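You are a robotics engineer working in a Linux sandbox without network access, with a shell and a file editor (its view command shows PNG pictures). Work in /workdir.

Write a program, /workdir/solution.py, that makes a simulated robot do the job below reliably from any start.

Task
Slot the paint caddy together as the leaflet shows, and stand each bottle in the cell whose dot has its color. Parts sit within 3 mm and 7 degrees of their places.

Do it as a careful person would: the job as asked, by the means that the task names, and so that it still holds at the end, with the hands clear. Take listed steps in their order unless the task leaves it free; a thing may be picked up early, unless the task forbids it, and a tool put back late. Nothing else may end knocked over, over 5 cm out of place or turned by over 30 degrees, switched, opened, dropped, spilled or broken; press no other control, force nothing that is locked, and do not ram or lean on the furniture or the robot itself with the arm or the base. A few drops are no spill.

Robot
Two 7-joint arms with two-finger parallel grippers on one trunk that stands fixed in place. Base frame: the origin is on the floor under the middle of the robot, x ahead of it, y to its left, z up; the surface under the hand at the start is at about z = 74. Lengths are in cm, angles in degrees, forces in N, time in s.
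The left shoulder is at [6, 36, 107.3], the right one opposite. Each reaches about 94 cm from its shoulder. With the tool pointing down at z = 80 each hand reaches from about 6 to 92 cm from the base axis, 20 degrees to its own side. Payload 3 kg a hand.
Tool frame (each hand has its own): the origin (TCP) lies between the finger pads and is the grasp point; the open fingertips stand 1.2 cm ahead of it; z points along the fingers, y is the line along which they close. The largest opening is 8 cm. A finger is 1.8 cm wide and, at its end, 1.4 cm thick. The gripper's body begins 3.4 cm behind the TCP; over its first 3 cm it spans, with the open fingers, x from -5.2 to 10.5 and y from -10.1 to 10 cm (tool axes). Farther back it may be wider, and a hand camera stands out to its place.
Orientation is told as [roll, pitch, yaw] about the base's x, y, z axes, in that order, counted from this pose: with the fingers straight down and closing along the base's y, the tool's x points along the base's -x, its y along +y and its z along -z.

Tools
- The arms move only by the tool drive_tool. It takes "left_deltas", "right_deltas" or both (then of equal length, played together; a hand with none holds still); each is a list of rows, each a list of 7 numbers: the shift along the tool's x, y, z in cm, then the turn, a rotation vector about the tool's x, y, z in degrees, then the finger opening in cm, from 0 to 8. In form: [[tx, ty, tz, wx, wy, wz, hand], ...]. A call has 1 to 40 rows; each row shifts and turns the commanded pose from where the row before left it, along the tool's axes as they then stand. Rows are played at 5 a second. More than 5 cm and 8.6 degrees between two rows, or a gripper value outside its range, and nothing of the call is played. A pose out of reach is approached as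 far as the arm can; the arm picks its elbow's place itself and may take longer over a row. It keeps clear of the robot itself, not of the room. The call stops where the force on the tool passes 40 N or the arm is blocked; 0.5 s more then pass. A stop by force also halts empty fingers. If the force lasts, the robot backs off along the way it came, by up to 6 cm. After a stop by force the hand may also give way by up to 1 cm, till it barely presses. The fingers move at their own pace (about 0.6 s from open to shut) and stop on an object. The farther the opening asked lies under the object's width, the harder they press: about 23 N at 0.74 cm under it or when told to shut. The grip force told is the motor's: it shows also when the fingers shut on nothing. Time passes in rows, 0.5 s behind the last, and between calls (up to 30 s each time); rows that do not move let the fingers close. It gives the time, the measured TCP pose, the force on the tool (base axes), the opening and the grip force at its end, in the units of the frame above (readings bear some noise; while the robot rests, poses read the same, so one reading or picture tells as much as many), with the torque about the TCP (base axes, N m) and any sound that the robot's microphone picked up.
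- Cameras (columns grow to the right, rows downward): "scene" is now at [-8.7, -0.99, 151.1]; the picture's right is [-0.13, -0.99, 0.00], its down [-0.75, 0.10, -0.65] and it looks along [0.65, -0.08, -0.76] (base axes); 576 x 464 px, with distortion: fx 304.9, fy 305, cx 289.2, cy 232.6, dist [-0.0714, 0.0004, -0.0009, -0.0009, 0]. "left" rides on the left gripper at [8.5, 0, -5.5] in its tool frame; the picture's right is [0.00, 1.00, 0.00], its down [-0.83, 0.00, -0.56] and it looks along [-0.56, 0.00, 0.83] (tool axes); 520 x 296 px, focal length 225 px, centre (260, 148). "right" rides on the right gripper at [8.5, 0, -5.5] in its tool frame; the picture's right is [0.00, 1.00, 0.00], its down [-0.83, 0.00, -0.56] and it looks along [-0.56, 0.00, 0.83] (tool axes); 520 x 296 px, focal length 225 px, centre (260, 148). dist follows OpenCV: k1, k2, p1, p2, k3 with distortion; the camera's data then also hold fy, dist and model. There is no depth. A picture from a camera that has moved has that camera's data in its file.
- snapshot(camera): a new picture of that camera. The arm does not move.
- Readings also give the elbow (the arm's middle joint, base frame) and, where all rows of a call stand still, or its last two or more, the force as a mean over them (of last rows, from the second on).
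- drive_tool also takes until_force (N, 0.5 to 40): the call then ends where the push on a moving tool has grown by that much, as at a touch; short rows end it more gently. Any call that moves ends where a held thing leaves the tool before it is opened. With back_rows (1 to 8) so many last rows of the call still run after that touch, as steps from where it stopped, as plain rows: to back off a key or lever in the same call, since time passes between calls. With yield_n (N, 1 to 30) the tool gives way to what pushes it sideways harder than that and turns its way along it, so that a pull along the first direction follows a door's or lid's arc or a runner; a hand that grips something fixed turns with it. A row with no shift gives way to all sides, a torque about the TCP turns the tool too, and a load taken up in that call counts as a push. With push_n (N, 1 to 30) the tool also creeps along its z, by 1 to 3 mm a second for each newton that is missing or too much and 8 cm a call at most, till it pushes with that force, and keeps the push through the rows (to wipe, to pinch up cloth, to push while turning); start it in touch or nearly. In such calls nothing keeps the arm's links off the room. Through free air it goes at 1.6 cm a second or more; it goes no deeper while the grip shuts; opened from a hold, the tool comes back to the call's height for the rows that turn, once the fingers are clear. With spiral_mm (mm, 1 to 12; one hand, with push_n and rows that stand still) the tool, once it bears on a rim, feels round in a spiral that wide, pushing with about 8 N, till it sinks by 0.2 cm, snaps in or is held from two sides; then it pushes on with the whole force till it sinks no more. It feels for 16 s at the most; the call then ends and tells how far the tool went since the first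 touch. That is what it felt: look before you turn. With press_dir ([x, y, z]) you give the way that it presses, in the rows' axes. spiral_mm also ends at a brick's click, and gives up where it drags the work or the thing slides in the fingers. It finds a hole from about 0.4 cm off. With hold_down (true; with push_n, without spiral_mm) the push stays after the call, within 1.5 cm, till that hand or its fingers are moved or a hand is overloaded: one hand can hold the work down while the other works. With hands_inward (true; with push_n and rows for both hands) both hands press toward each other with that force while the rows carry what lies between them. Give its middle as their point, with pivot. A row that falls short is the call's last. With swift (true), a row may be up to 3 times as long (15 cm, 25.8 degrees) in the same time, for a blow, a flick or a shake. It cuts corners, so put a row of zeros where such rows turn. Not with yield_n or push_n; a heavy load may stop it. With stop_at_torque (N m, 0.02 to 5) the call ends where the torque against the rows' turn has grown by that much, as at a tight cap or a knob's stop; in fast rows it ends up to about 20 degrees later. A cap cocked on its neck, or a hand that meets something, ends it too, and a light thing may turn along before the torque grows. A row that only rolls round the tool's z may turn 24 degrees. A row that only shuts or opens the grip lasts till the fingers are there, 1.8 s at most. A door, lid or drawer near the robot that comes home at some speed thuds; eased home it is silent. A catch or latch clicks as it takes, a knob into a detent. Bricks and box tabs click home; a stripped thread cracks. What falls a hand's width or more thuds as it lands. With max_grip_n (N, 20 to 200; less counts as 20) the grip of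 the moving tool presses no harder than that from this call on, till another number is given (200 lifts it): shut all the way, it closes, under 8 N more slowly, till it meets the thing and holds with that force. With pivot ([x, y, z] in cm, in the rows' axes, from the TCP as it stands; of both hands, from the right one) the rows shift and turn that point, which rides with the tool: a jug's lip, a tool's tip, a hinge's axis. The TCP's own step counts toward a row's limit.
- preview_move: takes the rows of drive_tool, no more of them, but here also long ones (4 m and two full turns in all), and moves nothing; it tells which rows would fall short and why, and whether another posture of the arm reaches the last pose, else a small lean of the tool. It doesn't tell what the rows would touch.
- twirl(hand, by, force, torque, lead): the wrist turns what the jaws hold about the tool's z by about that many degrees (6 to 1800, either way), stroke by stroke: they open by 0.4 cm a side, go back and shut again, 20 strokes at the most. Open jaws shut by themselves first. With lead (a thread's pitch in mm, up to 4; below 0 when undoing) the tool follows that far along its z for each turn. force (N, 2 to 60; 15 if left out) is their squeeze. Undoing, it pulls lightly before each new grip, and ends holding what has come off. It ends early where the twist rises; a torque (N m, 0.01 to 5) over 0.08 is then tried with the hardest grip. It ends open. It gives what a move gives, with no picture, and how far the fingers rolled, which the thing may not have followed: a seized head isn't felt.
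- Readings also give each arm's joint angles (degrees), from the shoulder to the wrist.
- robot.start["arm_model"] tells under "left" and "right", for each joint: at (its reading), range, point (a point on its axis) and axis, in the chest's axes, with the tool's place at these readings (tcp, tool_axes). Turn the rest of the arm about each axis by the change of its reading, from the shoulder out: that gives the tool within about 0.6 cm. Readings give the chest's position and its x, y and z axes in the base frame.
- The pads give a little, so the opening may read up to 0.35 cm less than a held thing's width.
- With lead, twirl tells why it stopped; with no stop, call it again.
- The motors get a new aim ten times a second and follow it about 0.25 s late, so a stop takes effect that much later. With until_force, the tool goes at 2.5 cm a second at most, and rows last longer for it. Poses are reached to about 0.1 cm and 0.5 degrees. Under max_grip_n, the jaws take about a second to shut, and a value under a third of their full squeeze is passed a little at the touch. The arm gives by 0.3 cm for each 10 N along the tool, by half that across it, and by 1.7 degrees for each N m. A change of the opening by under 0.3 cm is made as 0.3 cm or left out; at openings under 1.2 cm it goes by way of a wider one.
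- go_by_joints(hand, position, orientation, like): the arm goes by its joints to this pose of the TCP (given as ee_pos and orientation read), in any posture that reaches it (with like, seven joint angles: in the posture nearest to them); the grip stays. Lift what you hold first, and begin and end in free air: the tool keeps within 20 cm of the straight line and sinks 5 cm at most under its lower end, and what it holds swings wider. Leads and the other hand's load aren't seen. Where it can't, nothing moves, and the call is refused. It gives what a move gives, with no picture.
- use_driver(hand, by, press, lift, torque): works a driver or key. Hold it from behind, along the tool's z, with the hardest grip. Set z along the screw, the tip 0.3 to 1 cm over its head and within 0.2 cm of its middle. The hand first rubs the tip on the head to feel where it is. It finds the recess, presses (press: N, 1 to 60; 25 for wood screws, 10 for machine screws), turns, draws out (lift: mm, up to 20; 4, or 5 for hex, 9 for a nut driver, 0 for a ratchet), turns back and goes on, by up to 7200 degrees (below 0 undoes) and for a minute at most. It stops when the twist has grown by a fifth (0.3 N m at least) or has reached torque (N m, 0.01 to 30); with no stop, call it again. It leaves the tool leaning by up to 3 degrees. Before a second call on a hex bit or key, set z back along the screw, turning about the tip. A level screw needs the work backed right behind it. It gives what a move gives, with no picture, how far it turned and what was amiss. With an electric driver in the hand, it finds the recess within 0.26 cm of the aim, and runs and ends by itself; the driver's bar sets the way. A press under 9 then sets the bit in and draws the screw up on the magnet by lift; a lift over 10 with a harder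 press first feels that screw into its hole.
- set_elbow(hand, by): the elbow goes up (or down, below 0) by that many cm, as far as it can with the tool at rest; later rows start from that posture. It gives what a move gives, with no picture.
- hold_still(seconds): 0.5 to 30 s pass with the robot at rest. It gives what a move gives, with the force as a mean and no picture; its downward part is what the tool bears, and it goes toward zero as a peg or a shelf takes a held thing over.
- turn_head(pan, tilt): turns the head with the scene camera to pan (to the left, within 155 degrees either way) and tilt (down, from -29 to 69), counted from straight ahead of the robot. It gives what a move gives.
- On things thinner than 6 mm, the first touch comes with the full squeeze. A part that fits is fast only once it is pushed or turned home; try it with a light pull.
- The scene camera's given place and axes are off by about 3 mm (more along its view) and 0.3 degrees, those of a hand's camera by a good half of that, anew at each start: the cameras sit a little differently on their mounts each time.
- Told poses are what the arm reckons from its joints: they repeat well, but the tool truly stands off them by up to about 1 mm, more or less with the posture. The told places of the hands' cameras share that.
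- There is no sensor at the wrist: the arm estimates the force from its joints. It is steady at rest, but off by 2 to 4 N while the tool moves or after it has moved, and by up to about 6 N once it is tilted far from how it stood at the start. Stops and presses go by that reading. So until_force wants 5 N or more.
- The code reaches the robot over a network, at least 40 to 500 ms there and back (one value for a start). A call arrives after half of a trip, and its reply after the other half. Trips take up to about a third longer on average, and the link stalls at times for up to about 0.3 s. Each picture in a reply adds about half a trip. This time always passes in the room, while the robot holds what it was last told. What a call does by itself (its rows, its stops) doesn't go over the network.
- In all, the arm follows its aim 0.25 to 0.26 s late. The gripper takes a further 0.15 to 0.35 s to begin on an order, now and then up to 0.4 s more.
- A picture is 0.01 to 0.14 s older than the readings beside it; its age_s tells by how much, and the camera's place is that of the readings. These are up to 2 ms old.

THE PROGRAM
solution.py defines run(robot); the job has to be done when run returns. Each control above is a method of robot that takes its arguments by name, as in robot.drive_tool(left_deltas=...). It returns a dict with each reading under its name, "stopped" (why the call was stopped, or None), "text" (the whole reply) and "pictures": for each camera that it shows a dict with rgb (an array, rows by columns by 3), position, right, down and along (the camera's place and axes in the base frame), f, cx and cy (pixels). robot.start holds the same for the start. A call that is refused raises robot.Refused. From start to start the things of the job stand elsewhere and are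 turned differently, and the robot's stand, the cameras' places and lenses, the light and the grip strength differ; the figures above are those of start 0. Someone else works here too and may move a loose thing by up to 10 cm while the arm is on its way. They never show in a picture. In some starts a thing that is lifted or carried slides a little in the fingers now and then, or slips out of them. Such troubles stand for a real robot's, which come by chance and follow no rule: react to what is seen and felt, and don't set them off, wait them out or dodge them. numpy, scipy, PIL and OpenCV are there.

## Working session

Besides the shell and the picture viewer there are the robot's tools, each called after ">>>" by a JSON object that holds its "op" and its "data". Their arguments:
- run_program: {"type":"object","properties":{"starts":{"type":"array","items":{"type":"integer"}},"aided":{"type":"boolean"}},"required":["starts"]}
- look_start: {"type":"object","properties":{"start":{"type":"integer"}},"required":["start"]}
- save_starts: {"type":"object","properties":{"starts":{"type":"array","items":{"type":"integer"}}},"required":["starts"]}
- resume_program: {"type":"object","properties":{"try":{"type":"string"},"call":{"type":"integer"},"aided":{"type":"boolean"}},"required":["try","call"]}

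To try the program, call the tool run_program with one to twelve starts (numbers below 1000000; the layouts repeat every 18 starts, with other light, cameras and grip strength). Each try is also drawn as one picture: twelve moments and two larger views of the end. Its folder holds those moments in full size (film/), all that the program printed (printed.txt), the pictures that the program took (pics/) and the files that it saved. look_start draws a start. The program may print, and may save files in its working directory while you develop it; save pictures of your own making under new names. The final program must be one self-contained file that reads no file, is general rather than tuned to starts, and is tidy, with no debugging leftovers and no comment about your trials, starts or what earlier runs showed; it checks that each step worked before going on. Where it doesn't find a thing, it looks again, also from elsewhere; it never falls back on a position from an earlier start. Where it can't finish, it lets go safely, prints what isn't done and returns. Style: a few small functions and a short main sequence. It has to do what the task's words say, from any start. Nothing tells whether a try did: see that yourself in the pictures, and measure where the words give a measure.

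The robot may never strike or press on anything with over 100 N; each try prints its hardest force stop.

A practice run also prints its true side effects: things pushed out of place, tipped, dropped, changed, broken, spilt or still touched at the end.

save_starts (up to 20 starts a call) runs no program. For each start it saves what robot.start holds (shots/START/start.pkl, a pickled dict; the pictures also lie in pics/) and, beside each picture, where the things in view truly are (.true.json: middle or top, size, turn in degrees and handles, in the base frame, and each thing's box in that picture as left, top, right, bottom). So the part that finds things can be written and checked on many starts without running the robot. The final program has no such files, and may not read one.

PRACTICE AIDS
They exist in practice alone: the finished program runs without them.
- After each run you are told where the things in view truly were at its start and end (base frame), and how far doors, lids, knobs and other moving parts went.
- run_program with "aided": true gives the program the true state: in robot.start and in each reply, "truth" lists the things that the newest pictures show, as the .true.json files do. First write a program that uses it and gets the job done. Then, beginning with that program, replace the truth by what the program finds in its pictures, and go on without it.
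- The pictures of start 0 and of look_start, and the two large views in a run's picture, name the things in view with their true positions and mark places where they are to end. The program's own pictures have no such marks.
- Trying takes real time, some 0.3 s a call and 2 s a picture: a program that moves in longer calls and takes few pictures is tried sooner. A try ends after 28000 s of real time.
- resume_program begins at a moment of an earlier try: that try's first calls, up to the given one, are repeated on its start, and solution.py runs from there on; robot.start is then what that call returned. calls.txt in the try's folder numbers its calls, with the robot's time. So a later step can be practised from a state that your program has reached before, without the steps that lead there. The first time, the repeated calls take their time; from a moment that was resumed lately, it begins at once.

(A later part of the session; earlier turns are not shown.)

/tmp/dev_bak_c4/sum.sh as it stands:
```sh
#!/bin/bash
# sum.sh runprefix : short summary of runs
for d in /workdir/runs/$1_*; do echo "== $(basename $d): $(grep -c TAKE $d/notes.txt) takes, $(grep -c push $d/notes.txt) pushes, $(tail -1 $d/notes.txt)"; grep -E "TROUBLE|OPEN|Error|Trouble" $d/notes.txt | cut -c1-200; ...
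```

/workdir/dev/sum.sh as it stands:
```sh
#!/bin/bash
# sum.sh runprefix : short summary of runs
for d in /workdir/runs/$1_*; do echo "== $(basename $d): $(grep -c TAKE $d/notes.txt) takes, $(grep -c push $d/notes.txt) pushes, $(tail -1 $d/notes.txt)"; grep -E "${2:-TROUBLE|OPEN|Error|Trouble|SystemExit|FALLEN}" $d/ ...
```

>>> {"op": "run_program", "data": {"starts": [54,55,56,57,58,59,60,61,62,63,64,65], "aided": true}}

```text
start 54: the program ran to its end; ended at 943 s after 406 calls; force stops 0; side effects: none; picture: runs/015_start54/film.png
truly, at the start (base frame, cm): short caddy divider middle [46.7, 18.5, 77.7], turned 0.0 degrees; short caddy divider middle [61.7, 18.5, 77.7], turned 0.0 degrees; short caddy divider middle [46.7, 23.0, 77.7], turned 0.0 degrees; short caddy divider middle [61.7, 23.0, 77.7], turned 0.0 degrees; short caddy divider middle [46.7, 27.5, 77.7], turned 0.0 degrees; short caddy divider middle [61.7, 27.5, 77.7], turned 0.0 degrees; long caddy side middle [54.9, 32.0, 77.3], turned 0.0 degrees; long caddy side middle [54.9, 36.5, 77.3], turned 0.0 degrees; caddy handle panel middle [67.4, -3.0, 82.2], turned -90.0 degrees; sealed red acrylic bottle middle [42.7, -32.4, 79.9], turned 81.0 degrees; sealed orange acrylic bottle middle [44.4, -19.0, 79.9], turned -86.0 degrees; sealed yellow acrylic bottle middle [45.8, -46.2, 79.0], turned -1.0 degrees; sealed green acrylic bottle middle [62.1, -45.3, 79.0], turned -7.0 degrees; sealed teal acrylic bottle middle [38.3, -39.6, 79.9], turned 95.0 degrees; sealed blue acrylic bottle middle [77.8, -32.7, 75.7], turned -91.0 degrees; sealed purple acrylic bottle middle [64.3, -32.0, 79.9], turned 13.0 degrees
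truly, at the end (base frame, cm): short caddy divider middle [54.5, -6.7, 78.3], turned 0.0 degrees; short caddy divider middle [54.4, -11.1, 78.3], turned 0.0 degrees; short caddy divider middle [54.5, 2.1, 78.3], turned 0.0 degrees; short caddy divider middle [54.5, -2.3, 78.3], turned -180.0 degrees; short caddy divider middle [54.5, 10.9, 78.3], turned 0.0 degrees; short caddy divider middle [54.5, 6.5, 78.3], turned 0.0 degrees; long caddy side middle [58.9, -0.1, 78.7], turned -90.0 degrees; long caddy side middle [50.0, -0.1, 78.7], turned -90.0 degrees; caddy handle panel middle [54.5, -0.1, 83.6], turned -90.0 degrees; sealed red acrylic bottle middle [52.3, 8.7, 81.3], turned 171.0 degrees; sealed orange acrylic bottle middle [52.2, 4.3, 81.3], turned 4.0 degrees; sealed yellow acrylic bottle middle [52.4, -0.1, 81.3], turned -61.0 degrees; sealed green acrylic bottle middle [52.4, -4.5, 81.3], turned -37.0 degrees; sealed teal acrylic bottle middle [52.2, -8.9, 81.3], turned -85.0 degrees; sealed blue acrylic bottle middle [56.7, 8.7, 81.3], turned -34.0 degrees; sealed purple acrylic bottle middle [56.7, 4.4, 81.3], turned -47.0 degrees

start 55: the program ran to its end; ended at 1243 s after 606 calls; force stops 0; side effects: none; picture: runs/015_start55/film.png
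truly, at the start (base frame, cm): short caddy divider middle [61.7, 13.5, 77.7], turned 0.0 degrees; short caddy divider middle [76.7, 13.5, 77.7], turned 0.0 degrees; short caddy divider middle [61.7, 18.0, 77.7], turned 0.0 degrees; short caddy divider middle [76.7, 18.0, 77.7], turned 0.0 degrees; short caddy divider middle [61.7, 22.5, 77.7], turned 0.0 degrees; short caddy divider middle [76.7, 22.5, 77.7], turned 0.0 degrees; long caddy side middle [69.9, 27.0, 77.3], turned 0.0 degrees; long caddy side middle [69.9, 31.5, 77.3], turned 0.0 degrees; caddy handle panel middle [82.4, -8.0, 82.2], turned -90.0 degrees; sealed red acrylic bottle middle [63.1, -36.4, 79.9], turned -140.0 degrees; sealed orange acrylic bottle middle [59.4, -24.0, 79.9], turned -86.0 degrees; sealed yellow acrylic bottle middle [61.6, -51.6, 75.7], turned -179.0 degrees; sealed green acrylic bottle middle [55.6, -38.8, 79.9], turned -178.0 degrees; sealed teal acrylic bottle middle [53.1, -24.5, 79.9], turned 75.0 degrees; sealed blue acrylic bottle middle [83.8, -32.7, 79.9], turned -166.0 degrees; sealed purple acrylic bottle middle [84.1, -26.7, 79.9], turned 97.0 degrees
truly, at the end (base frame, cm): short caddy divider middle [69.4, -11.7, 78.3], turned 0.0 degrees; short caddy divider middle [69.4, -16.1, 78.3], turned 0.0 degrees; short caddy divider middle [69.4, -2.9, 78.3], turned 0.0 degrees; short caddy divider middle [69.4, -7.3, 78.3], turned 0.0 degrees; short caddy divider middle [69.4, 5.9, 78.3], turned 0.0 degrees; short caddy divider middle [69.4, 1.5, 78.3], turned 0.0 degrees; long caddy side middle [73.8, -5.1, 78.7], turned -90.0 degrees; long caddy side middle [65.0, -5.1, 78.7], turned -90.0 degrees; caddy handle panel middle [69.4, -5.1, 83.6], turned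 -90.0 degrees; sealed red acrylic bottle middle [67.2, 3.7, 81.3], turned -20.0 degrees; sealed orange acrylic bottle middle [67.2, -0.6, 81.3], turned 64.0 degrees; sealed yellow acrylic bottle middle [67.4, -5.1, 81.3], turned -131.0 degrees; sealed green acrylic bottle middle [67.3, -9.5, 81.3], turned 152.0 degrees; sealed teal acrylic bottle middle [67.1, -13.8, 81.3], turned -165.0 degrees; sealed blue acrylic bottle middle [71.6, 3.7, 81.3], turned -166.0 degrees; sealed purple acrylic bottle middle [71.7, -0.6, 81.3], turned 36.0 degrees

start 56: the program ran to its end; ended at 1079 s after 479 calls; force stops 0; side effects: none; picture: runs/015_start56/film.png
truly, at the start (base frame, cm): short caddy divider middle [51.7, 13.5, 77.7], turned 0.0 degrees; short caddy divider middle [66.7, 13.5, 77.7], turned 0.0 degrees; short caddy divider middle [51.7, 18.0, 77.7], turned 0.0 degrees; short caddy divider middle [66.7, 18.0, 77.7], turned 0.0 degrees; short caddy divider middle [51.7, 22.5, 77.7], turned 0.0 degrees; short caddy divider middle [66.7, 22.5, 77.7], turned 0.0 degrees; long caddy side middle [59.9, 27.0, 77.3], turned 0.0 degrees; long caddy side middle [59.9, 31.5, 77.3], turned 0.0 degrees; caddy handle panel middle [72.4, -8.0, 82.2], turned -90.0 degrees; sealed red acrylic bottle middle [43.2, -3.7, 79.9], turned 123.0 degrees; sealed orange acrylic bottle middle [53.2, -23.9, 79.9], turned 124.0 degrees; sealed yellow acrylic bottle middle [58.0, -52.4, 79.0], turned 38.0 degrees; sealed green acrylic bottle middle [62.0, -52.6, 75.7], turned 180.0 degrees; sealed teal acrylic bottle middle [81.1, -33.6, 75.7], turned 90.0 degrees; sealed blue acrylic bottle middle [48.5, -10.9, 79.9], turned 11.0 degrees; sealed purple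 acrylic bottle middle [47.6, -31.2, 79.9], turned 85.0 degrees
truly, at the end (base frame, cm): short caddy divider middle [59.5, -11.6, 78.3], turned 180.0 degrees; short caddy divider middle [59.5, -16.0, 78.3], turned 180.0 degrees; short caddy divider middle [59.5, -2.8, 78.3], turned 0.0 degrees; short caddy divider middle [59.5, -7.2, 78.3], turned 180.0 degrees; short caddy divider middle [59.6, 6.0, 78.3], turned 0.0 degrees; short caddy divider middle [59.6, 1.6, 78.3], turned 0.0 degrees; long caddy side middle [63.9, -5.1, 78.7], turned -90.0 degrees; long caddy side middle [55.1, -5.0, 78.7], turned -90.0 degrees; caddy handle panel middle [59.6, -5.0, 83.6], turned -90.0 degrees; sealed red acrylic bottle middle [57.3, 3.8, 81.3], turned -178.0 degrees; sealed orange acrylic bottle middle [57.5, -0.6, 81.3], turned 64.0 degrees; sealed yellow acrylic bottle middle [57.4, -5.0, 81.3], turned 7.0 degrees; sealed green acrylic bottle middle [57.4, -9.4, 81.3], turned -22.0 degrees; sealed teal acrylic bottle middle [57.2, -13.8, 81.3], turned -90.0 degrees; sealed blue acrylic bottle middle [61.8, 3.8, 81.3], turned 11.0 degrees; sealed purple acrylic bottle middle [61.9, -0.7, 81.3], turned 24.0 degrees

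start 57: the program ran to its end; ended at 753 s after 386 calls; force stops 0; side effects: none; picture: runs/015_start57/film.png
truly, at the start (base frame, cm): short caddy divider middle [61.7, 8.5, 77.7], turned 0.0 degrees; short caddy divider middle [76.7, 8.5, 77.7], turned 0.0 degrees; short caddy divider middle [61.7, 13.0, 77.7], turned 0.0 degrees; short caddy divider middle [76.7, 13.0, 77.7], turned 0.0 degrees; short caddy divider middle [61.7, 17.5, 77.7], turned 0.0 degrees; short caddy divider middle [76.7, 17.5, 77.7], turned 0.0 degrees; long caddy side middle [69.9, 22.0, 77.3], turned 0.0 degrees; long caddy side middle [69.9, 26.5, 77.3], turned 0.0 degrees; caddy handle panel middle [82.4, -13.0, 82.2], turned -90.0 degrees; sealed red acrylic bottle middle [55.9, -28.8, 79.9], turned -66.0 degrees; sealed orange acrylic bottle middle [58.4, -22.5, 79.9], turned 30.0 degrees; sealed yellow acrylic bottle middle [81.5, -45.6, 79.9], turned -132.0 degrees; sealed green acrylic bottle middle [68.3, -54.0, 79.0], turned -95.0 degrees; sealed teal acrylic bottle middle [80.4, -39.2, 79.9], turned -96.0 degrees; sealed blue acrylic bottle middle [80.9, -30.6, 79.9], turned 52.0 degrees; sealed purple acrylic bottle middle [72.9, -40.3, 79.9], turned 29.0 degrees
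truly, at the end (base frame, cm): short caddy divider middle [69.5, -16.6, 78.3], turned 0.0 degrees; short caddy divider middle [69.5, -21.0, 78.3], turned 180.0 degrees; short caddy divider middle [69.5, -7.8, 78.3], turned 0.0 degrees; short caddy divider middle [69.5, -12.2, 78.3], turned 0.0 degrees; short caddy divider middle [69.5, 1.0, 78.3], turned 0.0 degrees; short caddy divider middle [69.5, -3.4, 78.3], turned 0.0 degrees; long caddy side middle [73.9, -10.0, 78.7], turned -90.0 degrees; long caddy side middle [65.1, -10.0, 78.7], turned -90.0 degrees; caddy handle panel middle [69.5, -9.9, 83.6], turned -90.0 degrees; sealed red acrylic bottle middle [67.3, -1.2, 81.3], turned 24.0 degrees; sealed orange acrylic bottle middle [67.3, -5.5, 81.3], turned 150.0 degrees; sealed yellow acrylic bottle middle [67.4, -10.0, 81.3], turned -162.0 degrees; sealed green acrylic bottle middle [67.3, -14.4, 81.3], turned -124.0 degrees; sealed teal acrylic bottle middle [67.3, -18.8, 81.3], turned -156.0 degrees; sealed blue acrylic bottle middle [71.8, -1.2, 81.3], turned 22.0 degrees; sealed purple acrylic bottle middle [71.8, -5.5, 81.3], turned -1.0 degrees

start 58: the program ran to its end; ended at 1006 s after 444 calls; force stops 0; side effects: none; picture: runs/015_start58/film.png
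truly, at the start (base frame, cm): short caddy divider middle [61.7, 18.5, 77.7], turned 0.0 degrees; short caddy divider middle [76.7, 18.5, 77.7], turned 0.0 degrees; short caddy divider middle [61.7, 23.0, 77.7], turned 0.0 degrees; short caddy divider middle [76.7, 23.0, 77.7], turned 0.0 degrees; short caddy divider middle [61.7, 27.5, 77.7], turned 0.0 degrees; short caddy divider middle [76.7, 27.5, 77.7], turned 0.0 degrees; long caddy side middle [69.9, 32.0, 77.3], turned 0.0 degrees; long caddy side middle [69.9, 36.5, 77.3], turned 0.0 degrees; caddy handle panel middle [82.4, -3.0, 82.2], turned -90.0 degrees; sealed red acrylic bottle middle [54.2, -7.4, 79.9], turned 157.0 degrees; sealed orange acrylic bottle middle [57.7, -13.0, 79.9], turned -165.0 degrees; sealed yellow acrylic bottle middle [65.3, -39.5, 79.9], turned -160.0 degrees; sealed green acrylic bottle middle [75.7, -35.1, 79.9], turned -114.0 degrees; sealed teal acrylic bottle middle [78.3, -27.5, 79.9], turned 80.0 degrees; sealed blue acrylic bottle middle [84.3, -21.5, 79.9], turned 73.0 degrees; sealed purple acrylic bottle middle [92.2, -31.1, 75.7], turned -87.0 degrees
truly, at the end (base frame, cm): short caddy divider middle [69.5, -6.6, 78.3], turned 0.0 degrees; short caddy divider middle [69.5, -11.0, 78.3], turned 0.0 degrees; short caddy divider middle [69.4, 2.2, 78.3], turned 0.0 degrees; short caddy divider middle [69.5, -2.2, 78.3], turned 0.0 degrees; short caddy divider middle [69.4, 11.0, 78.3], turned 0.0 degrees; short caddy divider middle [69.4, 6.6, 78.3], turned 0.0 degrees; long caddy side middle [73.9, 0.0, 78.7], turned -90.0 degrees; long caddy side middle [65.1, 0.0, 78.7], turned -90.0 degrees; caddy handle panel middle [69.4, 0.0, 83.6], turned -90.0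 degrees; sealed red acrylic bottle middle [67.2, 8.7, 81.3], turned -143.0 degrees; sealed orange acrylic bottle middle [67.4, 4.4, 81.3], turned 165.0 degrees; sealed yellow acrylic bottle middle [67.3, 0.1, 81.3], turned 170.0 degrees; sealed green acrylic bottle middle [67.4, -4.4, 81.3], turned -174.0 degrees; sealed teal acrylic bottle middle [67.2, -8.7, 81.3], turned -130.0 degrees; sealed blue acrylic bottle middle [71.6, 9.0, 81.3], turned 74.0 degrees; sealed purple acrylic bottle middle [71.8, 4.5, 81.3], turned -153.0 degrees

start 59: the program ran to its end; ended at 897 s after 459 calls; force stops 0; side effects: none; picture: runs/015_start59/film.png
truly, at the start (base frame, cm): short caddy divider middle [51.7, 18.5, 77.7], turned 0.0 degrees; short caddy divider middle [66.7, 18.5, 77.7], turned 0.0 degrees; short caddy divider middle [51.7, 23.0, 77.7], turned 0.0 degrees; short caddy divider middle [66.7, 23.0, 77.7], turned 0.0 degrees; short caddy divider middle [51.7, 27.5, 77.7], turned 0.0 degrees; short caddy divider middle [66.7, 27.5, 77.7], turned 0.0 degrees; long caddy side middle [59.9, 32.0, 77.3], turned 0.0 degrees; long caddy side middle [59.9, 36.5, 77.3], turned 0.0 degrees; caddy handle panel middle [72.4, -3.0, 82.2], turned -90.0 degrees; sealed red acrylic bottle middle [45.5, -25.4, 79.9], turned -124.0 degrees; sealed orange acrylic bottle middle [49.4, -19.0, 79.9], turned -86.0 degrees; sealed yellow acrylic bottle middle [59.1, -47.0, 75.7], turned 0.0 degrees; sealed green acrylic bottle middle [46.1, -34.9, 79.9], turned 113.0 degrees; sealed teal acrylic bottle middle [63.7, -27.2, 79.9], turned 139.0 degrees; sealed blue acrylic bottle middle [47.2, -10.2, 79.9], turned -174.0 degrees; sealed purple acrylic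 bottle middle [70.2, -22.6, 79.9], turned 138.0 degrees
truly, at the end (base frame, cm): short caddy divider middle [59.4, -6.6, 78.3], turned 0.0 degrees; short caddy divider middle [59.4, -11.0, 78.3], turned 0.0 degrees; short caddy divider middle [59.4, -2.2, 78.3], turned 0.0 degrees; short caddy divider middle [59.4, 2.2, 78.3], turned 0.0 degrees; short caddy divider middle [59.4, 11.0, 78.3], turned 0.0 degrees; short caddy divider middle [59.4, 6.6, 78.3], turned 0.0 degrees; long caddy side middle [63.8, 0.0, 78.7], turned -90.0 degrees; long caddy side middle [55.0, 0.0, 78.7], turned -90.0 degrees; caddy handle panel middle [59.4, 0.0, 83.6], turned -90.0 degrees; sealed red acrylic bottle middle [57.2, 8.8, 81.3], turned -64.0 degrees; sealed orange acrylic bottle middle [57.2, 4.4, 81.3], turned 4.0 degrees; sealed yellow acrylic bottle middle [57.3, 0.0, 81.3], turned 78.0 degrees; sealed green acrylic bottle middle [57.2, -4.4, 81.3], turned 53.0 degrees; sealed teal acrylic bottle middle [57.2, -8.8, 81.3], turned -101.0 degrees; sealed blue acrylic bottle middle [61.6, 8.7, 81.3], turned 125.0 degrees; sealed purple acrylic bottle middle [61.6, 4.4, 81.3], turned 79.0 degrees

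start 60: the program ran to its end; ended at 763 s after 374 calls; force stops 0; side effects: none; picture: runs/015_start60/film.png
truly, at the start (base frame, cm): short caddy divider middle [51.7, 8.5, 77.7], turned 0.0 degrees; short caddy divider middle [66.7, 8.5, 77.7], turned 0.0 degrees; short caddy divider middle [51.7, 13.0, 77.7], turned 0.0 degrees; short caddy divider middle [66.7, 13.0, 77.7], turned 0.0 degrees; short caddy divider middle [51.7, 17.5, 77.7], turned 0.0 degrees; short caddy divider middle [66.7, 17.5, 77.7], turned 0.0 degrees; long caddy side middle [59.9, 22.0, 77.3], turned 0.0 degrees; long caddy side middle [59.9, 26.5, 77.3], turned 0.0 degrees; caddy handle panel middle [72.4, -13.0, 82.2], turned -90.0 degrees; sealed red acrylic bottle middle [47.2, -39.2, 79.9], turned -167.0 degrees; sealed orange acrylic bottle middle [49.4, -29.0, 79.9], turned -86.0 degrees; sealed yellow acrylic bottle middle [49.3, -56.2, 79.0], turned -54.0 degrees; sealed green acrylic bottle middle [77.1, -43.3, 79.0], turned 168.0 degrees; sealed teal acrylic bottle middle [58.2, -42.5, 79.9], turned 75.0 degrees; sealed blue acrylic bottle middle [71.9, -34.0, 79.9], turned -170.0 degrees; sealed purple acrylic bottle middle [63.4, -36.2, 79.9], turned -51.0 degrees
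truly, at the end (base frame, cm): short caddy divider middle [59.4, -16.6, 78.3], turned 0.0 degrees; short caddy divider middle [59.4, -21.0, 78.3], turned 0.0 degrees; short caddy divider middle [59.4, -7.8, 78.3], turned 0.0 degrees; short caddy divider middle [59.4, -12.2, 78.3], turned 0.0 degrees; short caddy divider middle [59.4, 1.0, 78.3], turned 0.0 degrees; short caddy divider middle [59.4, -3.4, 78.3], turned 0.0 degrees; long caddy side middle [63.8, -10.0, 78.7], turned -90.0 degrees; long caddy side middle [54.9, -10.0, 78.7], turned -90.0 degrees; caddy handle panel middle [59.4, -10.0, 83.6], turned -90.0 degrees; sealed red acrylic bottle middle [57.2, -1.1, 81.3], turned -47.0 degrees; sealed orange acrylic bottle middle [57.1, -5.8, 81.3], turned 33.0 degrees; sealed yellow acrylic bottle middle [57.2, -10.1, 81.3], turned -83.0 degrees; sealed green acrylic bottle middle [57.3, -14.4, 81.3], turned 138.0 degrees; sealed teal acrylic bottle middle [57.2, -18.8, 81.3], turned -165.0 degrees; sealed blue acrylic bottle middle [61.7, -1.2, 81.3], turned 160.0 degrees; sealed purple acrylic bottle middle [61.6, -5.5, 81.3], turned -81.0 degrees

start 61: the program ran to its end; ended at 1293 s after 572 calls; force stops 0; side effects: none; picture: runs/015_start61/film.png
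truly, at the start (base frame, cm): short caddy divider middle [66.7, 13.5, 77.7], turned 0.0 degrees; short caddy divider middle [81.7, 13.5, 77.7], turned 0.0 degrees; short caddy divider middle [66.7, 18.0, 77.7], turned 0.0 degrees; short caddy divider middle [81.7, 18.0, 77.7], turned 0.0 degrees; short caddy divider middle [66.7, 22.5, 77.7], turned 0.0 degrees; short caddy divider middle [81.7, 22.5, 77.7], turned 0.0 degrees; long caddy side middle [74.9, 27.0, 77.3], turned 0.0 degrees; long caddy side middle [74.9, 31.5, 77.3], turned 0.0 degrees; caddy handle panel middle [87.4, -8.0, 82.2], turned -90.0 degrees; sealed red acrylic bottle middle [58.5, -1.2, 79.9], turned -16.0 degrees; sealed orange acrylic bottle middle [69.1, -29.3, 79.9], turned 126.0 degrees; sealed yellow acrylic bottle middle [76.1, -52.1, 75.7], turned -177.0 degrees; sealed green acrylic bottle middle [65.8, -43.5, 79.9], turned 86.0 degrees; sealed teal acrylic bottle middle [87.9, -26.5, 79.9], turned -11.0 degrees; sealed blue acrylic bottle middle [63.9, -16.0, 79.9], turned -163.0 degrees; sealed purple acrylic bottle middle [80.8, -22.7, 79.9], turned -59.0 degrees
truly, at the end (base frame, cm): short caddy divider middle [74.4, -11.6, 78.3], turned 0.0 degrees; short caddy divider middle [74.4, -16.0, 78.3], turned 0.0 degrees; short caddy divider middle [74.5, -2.8, 78.3], turned 0.0 degrees; short caddy divider middle [74.5, -7.2, 78.3], turned 0.0 degrees; short caddy divider middle [74.5, 6.0, 78.3], turned 0.0 degrees; short caddy divider middle [74.5, 1.6, 78.3], turned 0.0 degrees; long caddy side middle [78.8, -5.0, 78.7], turned -90.0 degrees; long caddy side middle [70.1, -5.0, 78.7], turned -90.0 degrees; caddy handle panel middle [74.5, -4.9, 83.6], turned -90.0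 degrees; sealed red acrylic bottle middle [72.3, 3.8, 81.3], turned -136.0 degrees; sealed orange acrylic bottle middle [69.1, -29.3, 79.9], turned 126.0 degrees; sealed yellow acrylic bottle middle [76.1, -52.1, 75.7], turned -177.0 degrees; sealed green acrylic bottle middle [65.8, -43.5, 79.9], turned 86.0 degrees; sealed teal acrylic bottle middle [87.9, -26.5, 79.9], turned -11.0 degrees; sealed blue acrylic bottle middle [80.4, -37.1, 79.9], turned 167.0 degrees; sealed purple acrylic bottle middle [81.1, -22.9, 79.9], turned -57.0 degrees

start 62: the program ran to its end; ended at 1441 s after 634 calls; force stops 0; side effects: none; picture: runs/015_start62/film.png
truly, at the start (base frame, cm): short caddy divider middle [51.7, 13.5, 77.7], turned 0.0 degrees; short caddy divider middle [66.7, 13.5, 77.7], turned 0.0 degrees; short caddy divider middle [51.7, 18.0, 77.7], turned 0.0 degrees; short caddy divider middle [66.7, 18.0, 77.7], turned 0.0 degrees; short caddy divider middle [51.7, 22.5, 77.7], turned 0.0 degrees; short caddy divider middle [66.7, 22.5, 77.7], turned 0.0 degrees; long caddy side middle [59.9, 27.0, 77.3], turned 0.0 degrees; long caddy side middle [59.9, 31.5, 77.3], turned 0.0 degrees; caddy handle panel middle [72.4, -8.0, 82.2], turned -90.0 degrees; sealed red acrylic bottle middle [56.7, -34.2, 79.9], turned -179.0 degrees; sealed orange acrylic bottle middle [48.9, -26.8, 79.9], turned 110.0 degrees; sealed yellow acrylic bottle middle [49.1, -52.8, 75.7], turned 177.0 degrees; sealed green acrylic bottle middle [65.2, -44.7, 79.9], turned -30.0 degrees; sealed teal acrylic bottle middle [73.9, -33.0, 79.9], turned 58.0 degrees; sealed blue acrylic bottle middle [70.4, -27.0, 79.9], turned -67.0 degrees; sealed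 purple acrylic bottle middle [66.6, -37.8, 79.9], turned 86.0 degrees
truly, at the end (base frame, cm): short caddy divider middle [59.8, -11.8, 78.3], turned 1.0 degrees; short caddy divider middle [59.9, -16.2, 78.3], turned 1.0 degrees; short caddy divider middle [59.6, -3.0, 78.3], turned 1.0 degrees; short caddy divider middle [59.7, -7.4, 78.3], turned 1.0 degrees; short caddy divider middle [59.5, 5.8, 78.3], turned 1.0 degrees; short caddy divider middle [59.6, 1.4, 78.3], turned 1.0 degrees; long caddy side middle [64.1, -5.1, 78.7], turned -89.0 degrees; long caddy side middle [55.3, -5.3, 78.7], turned -89.0 degrees; caddy handle panel middle [59.7, -5.2, 83.6], turned -89.0 degrees; sealed red acrylic bottle middle [57.4, 3.6, 81.3], turned -118.0 degrees; sealed orange acrylic bottle middle [57.5, -0.9, 81.3], turned -129.0 degrees; sealed yellow acrylic bottle middle [54.2, -38.6, 76.6], turned 61.0 degrees; sealed green acrylic bottle middle [57.6, -9.6, 81.3], turned -58.0 degrees; sealed teal acrylic bottle middle [57.7, -13.9, 81.3], turned 59.0 degrees; sealed blue acrylic bottle middle [61.9, 3.7, 81.3], turned -126.0 degrees; sealed purple acrylic bottle middle [61.9, -0.7, 81.3], turned 57.0 degrees

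start 63: the program ran to its end; ended at 866 s after 387 calls; force stops 0; side effects: none; picture: runs/015_start63/film.png
truly, at the start (base frame, cm): short caddy divider middle [56.7, 13.5, 77.7], turned 0.0 degrees; short caddy divider middle [71.7, 13.5, 77.7], turned 0.0 degrees; short caddy divider middle [56.7, 18.0, 77.7], turned 0.0 degrees; short caddy divider middle [71.7, 18.0, 77.7], turned 0.0 degrees; short caddy divider middle [56.7, 22.5, 77.7], turned 0.0 degrees; short caddy divider middle [71.7, 22.5, 77.7], turned 0.0 degrees; long caddy side middle [64.9, 27.0, 77.3], turned 0.0 degrees; long caddy side middle [64.9, 31.5, 77.3], turned 0.0 degrees; caddy handle panel middle [77.4, -8.0, 82.2], turned -90.0 degrees; sealed red acrylic bottle middle [49.0, -35.1, 79.9], turned -65.0 degrees; sealed orange acrylic bottle middle [54.4, -24.0, 79.9], turned -86.0 degrees; sealed yellow acrylic bottle middle [58.2, -43.1, 79.9], turned -14.0 degrees; sealed green acrylic bottle middle [65.8, -51.0, 79.0], turned -114.0 degrees; sealed teal acrylic bottle middle [78.5, -32.3, 79.9], turned -168.0 degrees; sealed blue acrylic bottle middle [75.5, -25.8, 79.9], turned -29.0 degrees; sealed purple acrylic bottle middle [51.4, -15.6, 79.9], turned -28.0 degrees
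truly, at the end (base frame, cm): short caddy divider middle [64.5, -16.0, 78.3], turned 180.0 degrees; short caddy divider middle [64.5, -11.6, 78.3], turned 0.0 degrees; short caddy divider middle [64.5, -7.2, 78.3], turned 0.0 degrees; short caddy divider middle [64.5, -2.8, 78.3], turned 0.0 degrees; short caddy divider middle [64.5, 1.6, 78.3], turned 0.0 degrees; short caddy divider middle [64.5, 6.0, 78.3], turned 0.0 degrees; long caddy side middle [68.9, -5.0, 78.7], turned -90.0 degrees; long caddy side middle [60.1, -4.9, 78.7], turned -90.0 degrees; caddy handle panel middle [64.5, -5.0, 83.6], turned -90.0 degrees; sealed red acrylic bottle middle [62.2, 3.8, 81.3], turned 55.0 degrees; sealed orange acrylic bottle middle [62.4, -0.5, 81.3], turned 34.0 degrees; sealed yellow acrylic bottle middle [62.3, -5.0, 81.3], turned -44.0 degrees; sealed green acrylic bottle middle [62.3, -9.4, 81.3], turned -145.0 degrees; sealed teal acrylic bottle middle [62.3, -13.7, 81.3], turned -18.0 degrees; sealed blue acrylic bottle middle [66.7, 3.9, 81.3], turned -29.0 degrees; sealed purple acrylic bottle middle [66.8, -0.6, 81.3], turned -118.0 degrees

start 64: the program ran to its end; ended at 910 s after 400 calls; force stops 0; side effects: none; picture: runs/015_start64/film.png
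truly, at the start (base frame, cm): short caddy divider middle [61.7, 13.5, 77.7], turned 0.0 degrees; short caddy divider middle [76.7, 13.5, 77.7], turned 0.0 degrees; short caddy divider middle [61.7, 18.0, 77.7], turned 0.0 degrees; short caddy divider middle [76.7, 18.0, 77.7], turned 0.0 degrees; short caddy divider middle [61.7, 22.5, 77.7], turned 0.0 degrees; short caddy divider middle [76.7, 22.5, 77.7], turned 0.0 degrees; long caddy side middle [69.9, 27.0, 77.3], turned 0.0 degrees; long caddy side middle [69.9, 31.5, 77.3], turned 0.0 degrees; caddy handle panel middle [82.4, -8.0, 82.2], turned -90.0 degrees; sealed red acrylic bottle middle [55.5, -4.0, 79.9], turned 84.0 degrees; sealed orange acrylic bottle middle [57.6, -29.8, 79.9], turned 100.0 degrees; sealed yellow acrylic bottle middle [84.1, -38.6, 79.9], turned -104.0 degrees; sealed green acrylic bottle middle [64.4, -52.1, 75.7], turned -179.0 degrees; sealed teal acrylic bottle middle [82.4, -33.0, 79.9], turned 23.0 degrees; sealed blue acrylic bottle middle [74.2, -23.6, 79.9], turned 141.0 degrees; sealed purple acrylic bottle middle [73.4, -31.2, 79.9], turned -51.0 degrees
truly, at the end (base frame, cm): short caddy divider middle [69.4, -11.6, 78.3], turned 0.0 degrees; short caddy divider middle [69.4, -16.0, 78.3], turned 0.0 degrees; short caddy divider middle [69.4, -2.8, 78.3], turned -180.0 degrees; short caddy divider middle [69.4, -7.2, 78.3], turned 0.0 degrees; short caddy divider middle [69.4, 6.0, 78.3], turned 0.0 degrees; short caddy divider middle [69.4, 1.6, 78.3], turned 0.0 degrees; long caddy side middle [73.8, -4.9, 78.7], turned 90.0 degrees; long caddy side middle [65.0, -4.9, 78.7], turned -90.0 degrees; caddy handle panel middle [69.4, -4.9, 83.6], turned -90.0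 degrees; sealed red acrylic bottle middle [67.2, 3.9, 81.3], turned 144.0 degrees; sealed orange acrylic bottle middle [67.4, -0.6, 81.3], turned 70.0 degrees; sealed yellow acrylic bottle middle [67.3, -5.0, 81.3], turned -134.0 degrees; sealed green acrylic bottle middle [67.3, -9.4, 81.3], turned -86.0 degrees; sealed teal acrylic bottle middle [67.2, -13.7, 81.3], turned 83.0 degrees; sealed blue acrylic bottle middle [71.7, 3.9, 81.3], turned 112.0 degrees; sealed purple acrylic bottle middle [71.7, -0.5, 81.3], turned -111.0 degrees

start 65: the program ran to its end; ended at 1747 s after 940 calls; force stops 0; side effects: none; picture: runs/015_start65/film.png
truly, at the start (base frame, cm): short caddy divider middle [61.7, 23.5, 77.7], turned 0.0 degrees; short caddy divider middle [76.7, 23.5, 77.7], turned 0.0 degrees; short caddy divider middle [61.7, 28.0, 77.7], turned 0.0 degrees; short caddy divider middle [76.7, 28.0, 77.7], turned 0.0 degrees; short caddy divider middle [61.7, 32.5, 77.7], turned 0.0 degrees; short caddy divider middle [76.7, 32.5, 77.7], turned 0.0 degrees; long caddy side middle [69.9, 37.0, 77.3], turned 0.0 degrees; long caddy side middle [69.9, 41.5, 77.3], turned 0.0 degrees; caddy handle panel middle [82.4, 2.0, 82.2], turned -90.0 degrees; sealed red acrylic bottle middle [57.3, 6.6, 79.9], turned 101.0 degrees; sealed orange acrylic bottle middle [59.4, -14.0, 79.9], turned -86.0 degrees; sealed yellow acrylic bottle middle [79.1, -42.4, 75.7], turned 177.0 degrees; sealed green acrylic bottle middle [65.2, -33.6, 79.9], turned 9.0 degrees; sealed teal acrylic bottle middle [57.8, -21.4, 79.9], turned 142.0 degrees; sealed blue acrylic bottle middle [92.1, -24.8, 75.7], turned 92.0 degrees; sealed purple acrylic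 bottle middle [57.6, -3.7, 79.9], turned 115.0 degrees
truly, at the end (base frame, cm): short caddy divider middle [69.9, -1.8, 78.3], turned 0.0 degrees; short caddy divider middle [69.9, -6.2, 78.3], turned 0.0 degrees; short caddy divider middle [69.8, 2.6, 78.3], turned -180.0 degrees; short caddy divider middle [69.8, 7.0, 78.3], turned -180.0 degrees; short caddy divider middle [69.7, 15.8, 78.3], turned 0.0 degrees; short caddy divider middle [69.7, 11.4, 78.3], turned 0.0 degrees; long caddy side middle [74.2, 4.8, 78.7], turned -89.0 degrees; long caddy side middle [65.5, 4.8, 78.7], turned -89.0 degrees; caddy handle panel middle [69.8, 4.8, 83.6], turned -89.0 degrees; sealed red acrylic bottle middle [67.5, 13.4, 81.3], turned 12.0 degrees; sealed orange acrylic bottle middle [67.7, 9.1, 81.3], turned 5.0 degrees; sealed yellow acrylic bottle middle [67.7, 4.8, 81.3], turned -146.0 degrees; sealed green acrylic bottle middle [67.8, 0.3, 81.3], turned -51.0 degrees; sealed teal acrylic bottle middle [67.7, -4.2, 81.3], turned -128.0 degrees; sealed blue acrylic bottle middle [71.9, 13.5, 81.3], turned 42.0 degrees; sealed purple acrylic bottle middle [67.9, -25.1, 79.9], turned 120.0 degrees
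```

```bash
cd /workdir; bash dev/sum.sh 015 'TROUBLE|OPEN|Error|Trouble|SystemExit|FALLEN|DRAG|CLEAR' 150
```

```text
== 015_start54: 21 takes, 20 pushes, [406 943] wall 613 cpu 48
[406 943] OPEN 0
== 015_start55: 27 takes, 20 pushes, [606 1243] wall 790 cpu 60
[287 570] TROUBLE the right hand did not get where it should
[330 668] TROUBLE the right hand did not get where it should
[373 767] TROUBLE the right hand did not get where it should
[416 865] TROUBLE the right hand did not get where it should
[606 1243] OPEN 0
== 015_start56: 24 takes, 25 pushes, [479 1079] wall 735 cpu 51
[479 1079] OPEN 0
== 015_start57: 19 takes, 21 pushes, [386 753] wall 523 cpu 42
[386 753] OPEN 0
== 015_start58: 21 takes, 19 pushes, [444 1006] wall 684 cpu 75
[354 790] TROUBLE no bottle can be found
[444 1006] OPEN 0
== 015_start59: 24 takes, 19 pushes, [459 897] wall 653 cpu 56
[353 679] TROUBLE the bottle slipped out of the fingers
[459 897] OPEN 0
== 015_start60: 19 takes, 19 pushes, [374 763] wall 548 cpu 42
[374 763] OPEN 0
== 015_start61: 20 takes, 10 pushes, [572 1292] wall 762 cpu 65
[251 561] TROUBLE the right hand did not get where it should
[292 654] TROUBLE the right hand did not get where it should
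[333 748] TROUBLE the right hand did not get where it should
[374 841] TROUBLE the right hand did not get where it should
[415 935] TROUBLE the right hand did not get where it should
[456 1028] TROUBLE the right hand did not get where it should
[497 1122] TROUBLE the right hand did not get where it should
[538 1216] TROUBLE the right hand did not get where it should
[572 1292] OPEN 9
== 015_start62: 29 takes, 20 pushes, [634 1441] wall 825 cpu 64
[390 857] TROUBLE the fingers did not close on the bottle
[421 932] TROUBLE the fingers did not close on the bottle
[452 1006] TROUBLE the fingers did not close on the bottle
[483 1080] TROUBLE the fingers did not close on the bottle
[514 1155] TROUBLE the fingers did not close on the bottle
[545 1229] TROUBLE the fingers did not close on the bottle
[576 1303] TROUBLE the fingers did not close on the bottle
[607 1377] TROUBLE the fingers did not close on the bottle
[634 1441] OPEN 1
== 015_start63: 20 takes, 19 pushes, [387 866] wall 565 cpu 42
[387 866] OPEN 0
== 015_start64: 21 takes, 19 pushes, [400 910] wall 636 cpu 47
[400 910] OPEN 0
== 015_start65: 30 takes, 35 pushes, [940 1747] wall 1046 cpu 85
[112 214] TROUBLE the divider does not go into its place
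[215 369] TROUBLE the divider does not go into its place
[576 1036] TROUBLE the right hand did not get where it should
[661 1219] TROUBLE no bottle can be reached
[687 1271] TAKE bottle FALLEN [  7.65 -29.7    3.49] right cost 2.7 grip [ 0.  0.  9.  0. -0.  0.] 2.5 pick [ 0. -0.  0. 41.] put [ 0. -0.  0. 60.] 74
[724 1339] TROUBLE no bottle can be reached
[750 1389] TAKE bottle FALLEN [  4.13 -29.88   3.45] right cost 2.6 grip [ 0.  0.  9.  0. -0.  0.] 2.5 pick [ 0. -0.  0. 43.] put [ 0. -0.  0. 60.] 74
[787 1458] TROUBLE no bottle can be reached
[813 1508] TAKE bottle FALLEN [  2.09 -30.02   3.47] right cost 2.5 grip [ 0.  0.  9.  0. -0.  0.] 2.5 pick [ 0. -0.  0. 39.] put [ 0. -0.  0. 60.] 74
[850 1575] TROUBLE no bottle can be reached
[876 1625] TAKE bottle FALLEN [  0.09 -30.01   3.46] right cost 2.4 grip [ 0.  0.  9.  0. -0.  0.] 2.5 pick [ 0. -0.  0. 40.] put [ 0. -0.  0. 60.] 74
[913 1692] TROUBLE no bottle can be reached
[940 1747] OPEN 1
```

```bash
cd /workdir/runs; sed -n '/^\[24[0-9]/,/^\[29[3-9]/p' 015_start61/notes.txt | cut -c1-230 | head -30; awk '$1>=243 && $1<=256' 015_start61/moves.txt | cut -c1-420
```

```text
[240 531]   push [0 0 0] False left -0.30 [-0.9, -0.9, 5.2]
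[242 535] TAKE bottle  [  6.32 -17.72   3.53] right cost 11.3 grip [ 0.  0.  9.  0. -0.  0.] 2.5 pick [ 0. -0.  0. 60.] put [-0. -0.  0. -0.] 78.4
[245 548]   seen [-0.02 -0.03  0.08 -0.    0.   -0.  ] 0.69 err [-0.03 -0.09 -0.  ] tilt 0
[249 554]   grip [-0.04  0.02 -0.05  0.07 -0.09  0.  ] 2.45 err [-0.03 -0.08 -0.01] tilt 0
[251 561] TROUBLE the right hand did not get where it should
[256 572]   track [0. 0.] [ 0.01 -0.   -0.    0.01 -0.09  0.  ] 0.67 0.71 err [-0.03 -0.09  0.07] tilt 1
[258 577]   down 0 True left 0.04
[284 632]   caddy [-0.02 -0.    0.03 -0.02 -0.03  0.  ] 0.72 n 12822
[284 632] loose b0.80 b0.71 b0.77 b0.70 b0.72 b0.67 b0.75 b0.57 b0.78
[284 632] seats 0.62 0.55 0.56 0.53 0.58 0.58 0.69 0.70 0.63 0.89
[284 632] paints [(6, -5, -24), (8, -9, -39), (4, -12, -25), (2, -16, -17), (9, 13, -22), (7, 2, -47), (0, 6, -32), (3, -2, -32), (1, 6, -18)] [0.1  0.11 0.14 0.16 0.17 0.12 0.04 0.06 0.1 ]
[284 632] TAKE bottle  [  6.38 -17.81   3.48] right cost 11.3 grip [ 0.  0.  9.  0. -0.  0.] 2.5 pick [ 0. -0.  0. 90.] put [-0. -0.  0. -0.] 78.4
[286 640]   seen [ 0.   -0.01  0.11 -0.   -0.   -0.  ] 0.68 err [ 0.03 -0.06  0.02] tilt 0
[290 646]   grip [ 0.03  0.05 -0.02  0.32 -0.1  -0.  ] 2.48 err [-0.05 -0.09 -0.02] tilt 1
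[292 654] TROUBLE the right hand did not get where it should
[297 665]   track [0. 0.] [ 0.01  0.04  0.01  0.22 -0.17  0.  ] 0.65 0.66 err [-0.01 -0.05  0.01] tilt 1
243 543.3 drive l [45.79, 43.81, 106.09] [0.1, -0.2, 0.3] F [0.5, -2.4, 0.7] w 3.28 0.0 E [  2  29 139]  
244 548.1 drive r [80.81, -22.82, 90.19] [0.1, -0.2, 60.0] F [0.5, 1.0, -0.6] w 4.46 0.1 E [ 36 -38 119]  
246 550.2 drive r [80.82, -22.76, 88.04] [0.1, 0.2, 60.0] F [-0.2, 1.0, 0.3] w 4.46 0.1 E [ 37 -38 118]  
247 552.6 drive r [80.84, -22.69, 84.38] [0.0, 0.2, 60.0] F [0.8, 0.8, 0.2] w 4.46 0.1 E [ 37 -38 116] {'until_force': 10.0} 
248 553.9 drive r [80.85, -22.73, 84.39] [0.1, 0.2, 60.0] F [-0.3, 1.3, 0.2] w 2.45 34.7 E [ 37 -38 116]  
250 556.2 drive r [80.85, -22.7, 86.35] [0.0, 0.2, 60.0] F [1.7, 0.5, -1.7] w 2.45 35.0 E [ 37 -38 117]  
251 561.4 drive r [78.05, -4.25, 102.6] [-0.3, 0.3, 9.9] F [-0.1, 0.5, 0.1] w 2.45 35.2 E [ 35 -23 114]  right hand out of reach, approached as far as the arm can: row 22 (row 22: the arm is stretched; short by 1.1 cm and 3.0 degrees)
252 562.8 drive l [45.78, 43.85, 106.08] [0.1, -0.2, 0.3] F [-0.7, -1.8, 0.4] w 4.07 0.1 E [  2  29 139]  
253 564.5 drive l [45.76, 43.85, 110.12] [0.1, -0.2, 0.3] F [0.5, -2.6, 0.4] w 4.07 0.0 E [  1  28 139]  
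254 566.7 drive l [45.83, 43.84, 106.08] [0.1, -0.2, 0.3] F [0.1, -1.6, 0.8] w 7.96 0.0 E [  2  29 139]  
255 571.9 drive r [80.75, -22.69, 87.84] [0.0, -0.4, 59.3] F [0.3, 0.7, -1.3] w 2.45 34.9 E [ 37 -38 119]  
```

```bash
cd /workdir/runs; grep -B5 -m1 TROUBLE 015_start55/notes.txt | cut -c1-230; awk '$1>=280 && $1<=289' 015_start55/moves.txt | cut -c1-420; echo; grep -B5 -m1 "did not get" 015_start65/notes.txt | cut -c1-230; awk '$1>=570 && $1<=578' 015_start65/moves.txt | cut -c1-420
```

```text
[274 540]   track [0.08 0.  ] [-0.01  0.03 -0.05  0.32 -0.01  0.  ] 0.73 0.74 err [-0.   -0.03  0.07] tilt 1
[276 546]   push [0 0 0] True left 0.06 [0.6, -0.2, -1.6]
[278 548] TAKE bottle  [ 14.75 -21.66   3.44] right cost 7.3 grip [ 0.  0.  9.  0. 12.  0.] 2.5 pick [ -6. -10.   0. 150.] put [ 0. 12. -0. -0.] 76.3
[280 552]   seen [ 0.06 -0.04  0.18 -0.   -0.   -0.  ] 0.68 err [ 0.04 -0.06  0.05] tilt 0
[284 557]   grip [-0.05  0.01 -0.01  0.16 -0.2  -0.  ] 2.47 err [ 0.11 -0.04  0.06] tilt 0
[287 570] TROUBLE the right hand did not get where it should
281 553.4 drive r [84.14, -26.66, 88.09] [0.0, 12.1, 149.8] F [-0.3, -1.0, -1.9] w 4.46 0.1 E [ 36 -37 120]  
282 555.6 drive r [84.11, -26.65, 84.38] [0.0, 12.0, 149.8] F [-1.6, -1.0, -0.3] w 4.46 0.1 E [ 37 -36 118] {'until_force': 10.0} 
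283 557.3 drive r [84.11, -26.65, 84.41] [0.0, 12.1, 149.8] F [-1.2, -1.3, 0.5] w 2.47 34.4 E [ 37 -36 118]  
285 559.3 drive r [84.12, -26.67, 86.4] [0.0, 12.0, 149.8] F [0.1, -0.6, -2.2] w 2.47 34.3 E [ 36 -36 119]  
286 567.9 drive r [73.73, -3.64, 93.2] [2.0, 9.4, 17.6] F [-0.6, -1.0, -2.2] w 2.47 35.2 E [ 34 -24 119]  
287 569.5 drive r [72.92, -1.98, 101.85] [1.1, 11.0, 7.6] F [0.6, -1.0, -2.5] w 2.47 35.1 E [ 35 -22 115]  right hand out of reach, approached as far as the arm can: row 5 (row 5: the arm is stretched; short by 0.9 cm and 1.0 degrees)
288 570.7 drive l [45.89, 43.93, 106.02] [0.1, -0.3, 0.1] F [0.3, 0.6, -1.9] w 2.16 0.0 E [  1  32 139]  
289 572.3 drive l [45.89, 43.89, 110.04] [0.1, -0.3, 0.1] F [-0.3, 1.1, -0.8] w 2.16 0.1 E [  0  32 139]  

[562 1006] TAKE bottle  [ -6.   -32.     0.28] right cost 8.8 grip [ -0.   0.   7.   0. -50.   0.] 3.4 pick [ 40.  -0.   0. -90.] put [ 25. -43.   0.  30.] 74.9
[564 1014]   seen [-0.13  0.03 -0.04  0.11 -0.   -0.  ] 0.69 err [0.07 0.08 0.13] tilt 90
[568 1020]   grip [ 0.03  0.   -0.05 -0.01 -0.02 -0.  ] 3.31 err [ 0.07 -0.    0.07] tilt 90
[572 1031]   track [0. 0.] [-0.   -0.03 -0.01 -0.12 -0.09 -0.  ] 0.66 0.63 err [-0.11 -0.16 -0.16] tilt 0
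[574 1034]   down 0 False left -0.50
[576 1036] TROUBLE the right hand did not get where it should
570 1030.1 drive r [63.64, -27.34, 85.2] [-0.2, -50.1, 30.1] F [0.3, 0.7, -0.1] w 3.31 40.9 E [ 29 -50 125]  
571 1031.0 drive r [63.64, -27.35, 85.25] [-0.1, -50.1, 30.1] F [0.7, 0.6, -0.2] w 3.31 41.5 E [ 29 -50 125]  
573 1032.6 drive r [63.61, -27.38, 83.95] [0.5, -49.8, 29.6] F [1.6, 2.4, 0.9] w 3.31 40.5 E [ 30 -52 124]  
574 1033.8 drive r [63.56, -27.45, 83.63] [0.5, -49.8, 30.1] F [1.3, 2.3, 1.7] w 3.31 41.1 E [ 30 -51 124] {'until_force': 6} right hand out of reach, approached as far as the arm can: row 3 (row 3: joint 6 at its end (1 is at the shoulder); short by 0.5 cm and 0.0 degrees)
575 1035.0 drive r [63.57, -27.45, 83.64] [0.5, -49.8, 30.1] F [1.4, 2.4, 2.6] w 4.12 0.0 E [ 30 -51 124]  
576 1036.5 drive r [63.61, -27.43, 87.52] [0.5, -49.8, 30.1] F [-0.8, 2.8, -0.1] w 4.12 0.2 E [ 28 -51 127]  
577 1037.5 drive l [46.01, 44.03, 106.13] [0.2, 0.0, 0.0] F [-1.1, 1.6, -0.2] w 4.07 0.1 E [  6  19 135]  
578 1039.1 drive l [45.93, 44.0, 110.1] [0.2, 0.0, 0.0] F [-0.3, 2.2, -0.1] w 4.07 0.2 E [  5  19 135]  
```

```bash
cd /workdir/runs; sed -n '/^\[3[5-9][0-9]/p;/^\[4[0-2][0-9]/p' 015_start62/notes.txt | cut -c1-200 | head -40; awk '$1>=376 && $1<=391' 015_start62/moves.txt | cut -c1-300
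```

```text
[350 761]   grip [ 0.03  0.01 -0.03  0.14  0.06  0.  ] 3.34 
[353 772]   track [0. 0.] [ 0.   -0.   -0.   -0.01  0.09  0.  ] 0.59 0.53 
[355 778]   down 0 True left -0.10
[357 781] TAKE bottle  [ -6.  -30.    3.6] right cost 6.8 grip [ 0.  0.  9.  0. -0.  0.] 2.5 pick [ 0. -0.  0. 60.] put [-0.  0.  0.  1.] 78.4
[359 785]   seen [ 0.14 -0.13  0.09 -0.   -0.   -0.  ] 0.58 
[363 792]   grip [ 0.04  0.01 -0.05  0.15 -0.09 -0.  ] 2.49 
[366 801]   caddy [ 0.08 -0.01 -0.    0.02 -0.01  0.03] 0.60 n 1613
[366 801]   track [0. 0.] [ 0.01 -0.    0.   -0.01 -0.12 -0.  ] 0.55 0.65 
[368 804]   caddy [ 0.02  0.01  0.02 -0.04 -0.04 -0.08] 0.60 n 1677
[368 804]   track [0. 0.] [-0.   -0.01  0.01 -0.02 -0.13 -0.  ] 0.46 0.67 
[370 809]   push [0 0 0] False left 0.00 [2.1, -0.4, -0.2]
[372 812] TAKE bottle  [-10.62 -47.39  -0.39] right cost 4.3 grip [  -0.    0.    4.  127.   -0. -127.] 3.4 pick [-0.  0.  0. 88.] put [  0.   0.  -0. -30.] 76.6
[374 818]   seen [ 0.05 -0.01  0.06  0.71 -0.   -0.  ] 0.65 err [-0.14  0.05  0.18] tilt 90
[378 825]   grip [ 0.05 -0.    0.02 -0.15  0.13 -0.  ] 3.34 err [-0.06  0.04  0.2 ] tilt 90
[381 836]   track [0.08 0.  ] [ 0.08 -0.    0.08 -0.1  -0.9  -0.  ] 0.69 0.69 err [-0.11 -0.04  0.21] tilt 89
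[383 841]   down 0 True left 0.23
[385 845] TAKE bottle  [ -6.   -34.     0.28] right cost 7.8 grip [ -0.   0.   7.   0. -50.   0.] 3.4 pick [-20. -35.   0. 150.] put [ 25. -43.   0.  30.] 74.9
[387 852]   seen [-0.15 -0.55 -0.11  0.68 -0.   -0.  ] 0.67 err [-0.05 -0.13  0.15] tilt 90
[390 857] TROUBLE the fingers did not close on the bottle
[416 919]   caddy [ 0.02  0.01  0.07 -0.   -0.04 -0.31] 0.64 n 14581
[416 919] loose b0.72
[416 919] seats 0.61 0.52 0.53 0.53 0.55 0.60 0.63 0.69 0.55 0.69 0.64 0.86 0.79 0.81 0.88 0.82 0.88 0.69
[416 919] paints [(7, -5, -33)] [0.01]
[416 919] TAKE bottle  [ -5.46 -33.41   0.41] right cost 7.6 grip [ -0.   0.   7.   0. -50.   0.] 3.4 pick [-20. -35.   0. 151.] put [ 25. -43.   0.  30.] 74.9
[418 928]   seen [-0.18 -0.01  0.08 -0.39 -0.    0.  ] 0.67 err [-0.07 -0.08  0.37] tilt 90
[421 932] TROUBLE the fingers did not close on the bottle
376 823.2 drive r [49.06, -51.92, 76.37] [0.1, -0.5, 87.0] F [1.4, 2.0, 0.8] w 4.79 0.1 E [ 27 -39 132] {'until_force': 10.0} 
377 825.2 drive r [49.03, -51.92, 76.38] [-0.2, -0.2, 87.0] F [1.2, 1.6, 0.8] w 3.34 24.4 E [ 27 -38 132]  
379 827.7 drive r [49.02, -51.89, 78.31] [-0.2, -0.2, 87.0] F [0.7, 0.4, -1.8] w 3.34 25.4 E [ 25 -38 134]  
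380 836.2 drive r [54.45, -39.68, 80.46] [0.2, 0.1, -30.0] F [0.3, 1.1, -1.5] w 3.34 24.8 E [ 25 -27 132]  
382 838.3 drive r [54.49, -39.73, 79.28] [0.0, -0.3, -30.3] F [0.5, 2.0, -0.1] w 3.34 25.1 E [ 26 -26 132]  
383 841.0 drive r [54.53, -39.8, 77.26] [0.0, -0.4, -30.3] F [0.7, 1.7, 0.6] w 3.34 25.0 E [ 27 -26 130] {'until_force': 6} stopped in row 9 (right hand): the force on the tool changed by as much as was asked; the commanded pose now lies on the row's line, as far along as the tool got
384 842.8 drive r [54.53, -39.79, 77.27] [0.0, -0.4, -30.8] F [0.5, 2.1, 0.6] w 4.14 0.3 E [ 27 -26 130]  
385 844.6 drive r [54.5, -39.78, 81.26] [0.0, -0.4, -30.8] F [0.4, 3.0, -0.4] w 4.14 0.1 E [ 24 -27 133]  
386 851.8 drive r [52.18, -38.44, 82.86] [0.3, 40.2, 150.0] F [2.0, -0.7, 0.2] w 4.85 0.1 E [ 22 -16 128]  
388 854.2 drive r [52.58, -37.9, 80.81] [0.1, 39.7, 149.4] F [1.9, 0.2, 0.6] w 4.85 0.2 E [ 24 -16 126]  
389 855.8 drive r [52.58, -37.88, 79.4] [0.1, 39.7, 149.3] F [0.7, 0.1, 1.1] w 4.85 0.0 E [ 25 -16 125] {'until_force': 10.0} right hand out of reach, approached as far as the arm can: row 4 (row 4: joint 6 at its end (1 is at the shoulder); short by 0.4 cm and 0.0 degrees)
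390 857.4 drive r [52.6, -37.95, 79.75] [-0.1, 39.9, 149.1] F [0.7, -1.3, 9.4] w 0.0 19.2 E [ 25 -16 125]  
391 858.9 drive l [45.8, 44.04, 106.02] [-0.1, -0.2, 0.0] F [-1.3, -1.7, 0.0] w 2.17 0.0 E [  1  35 140]  
```

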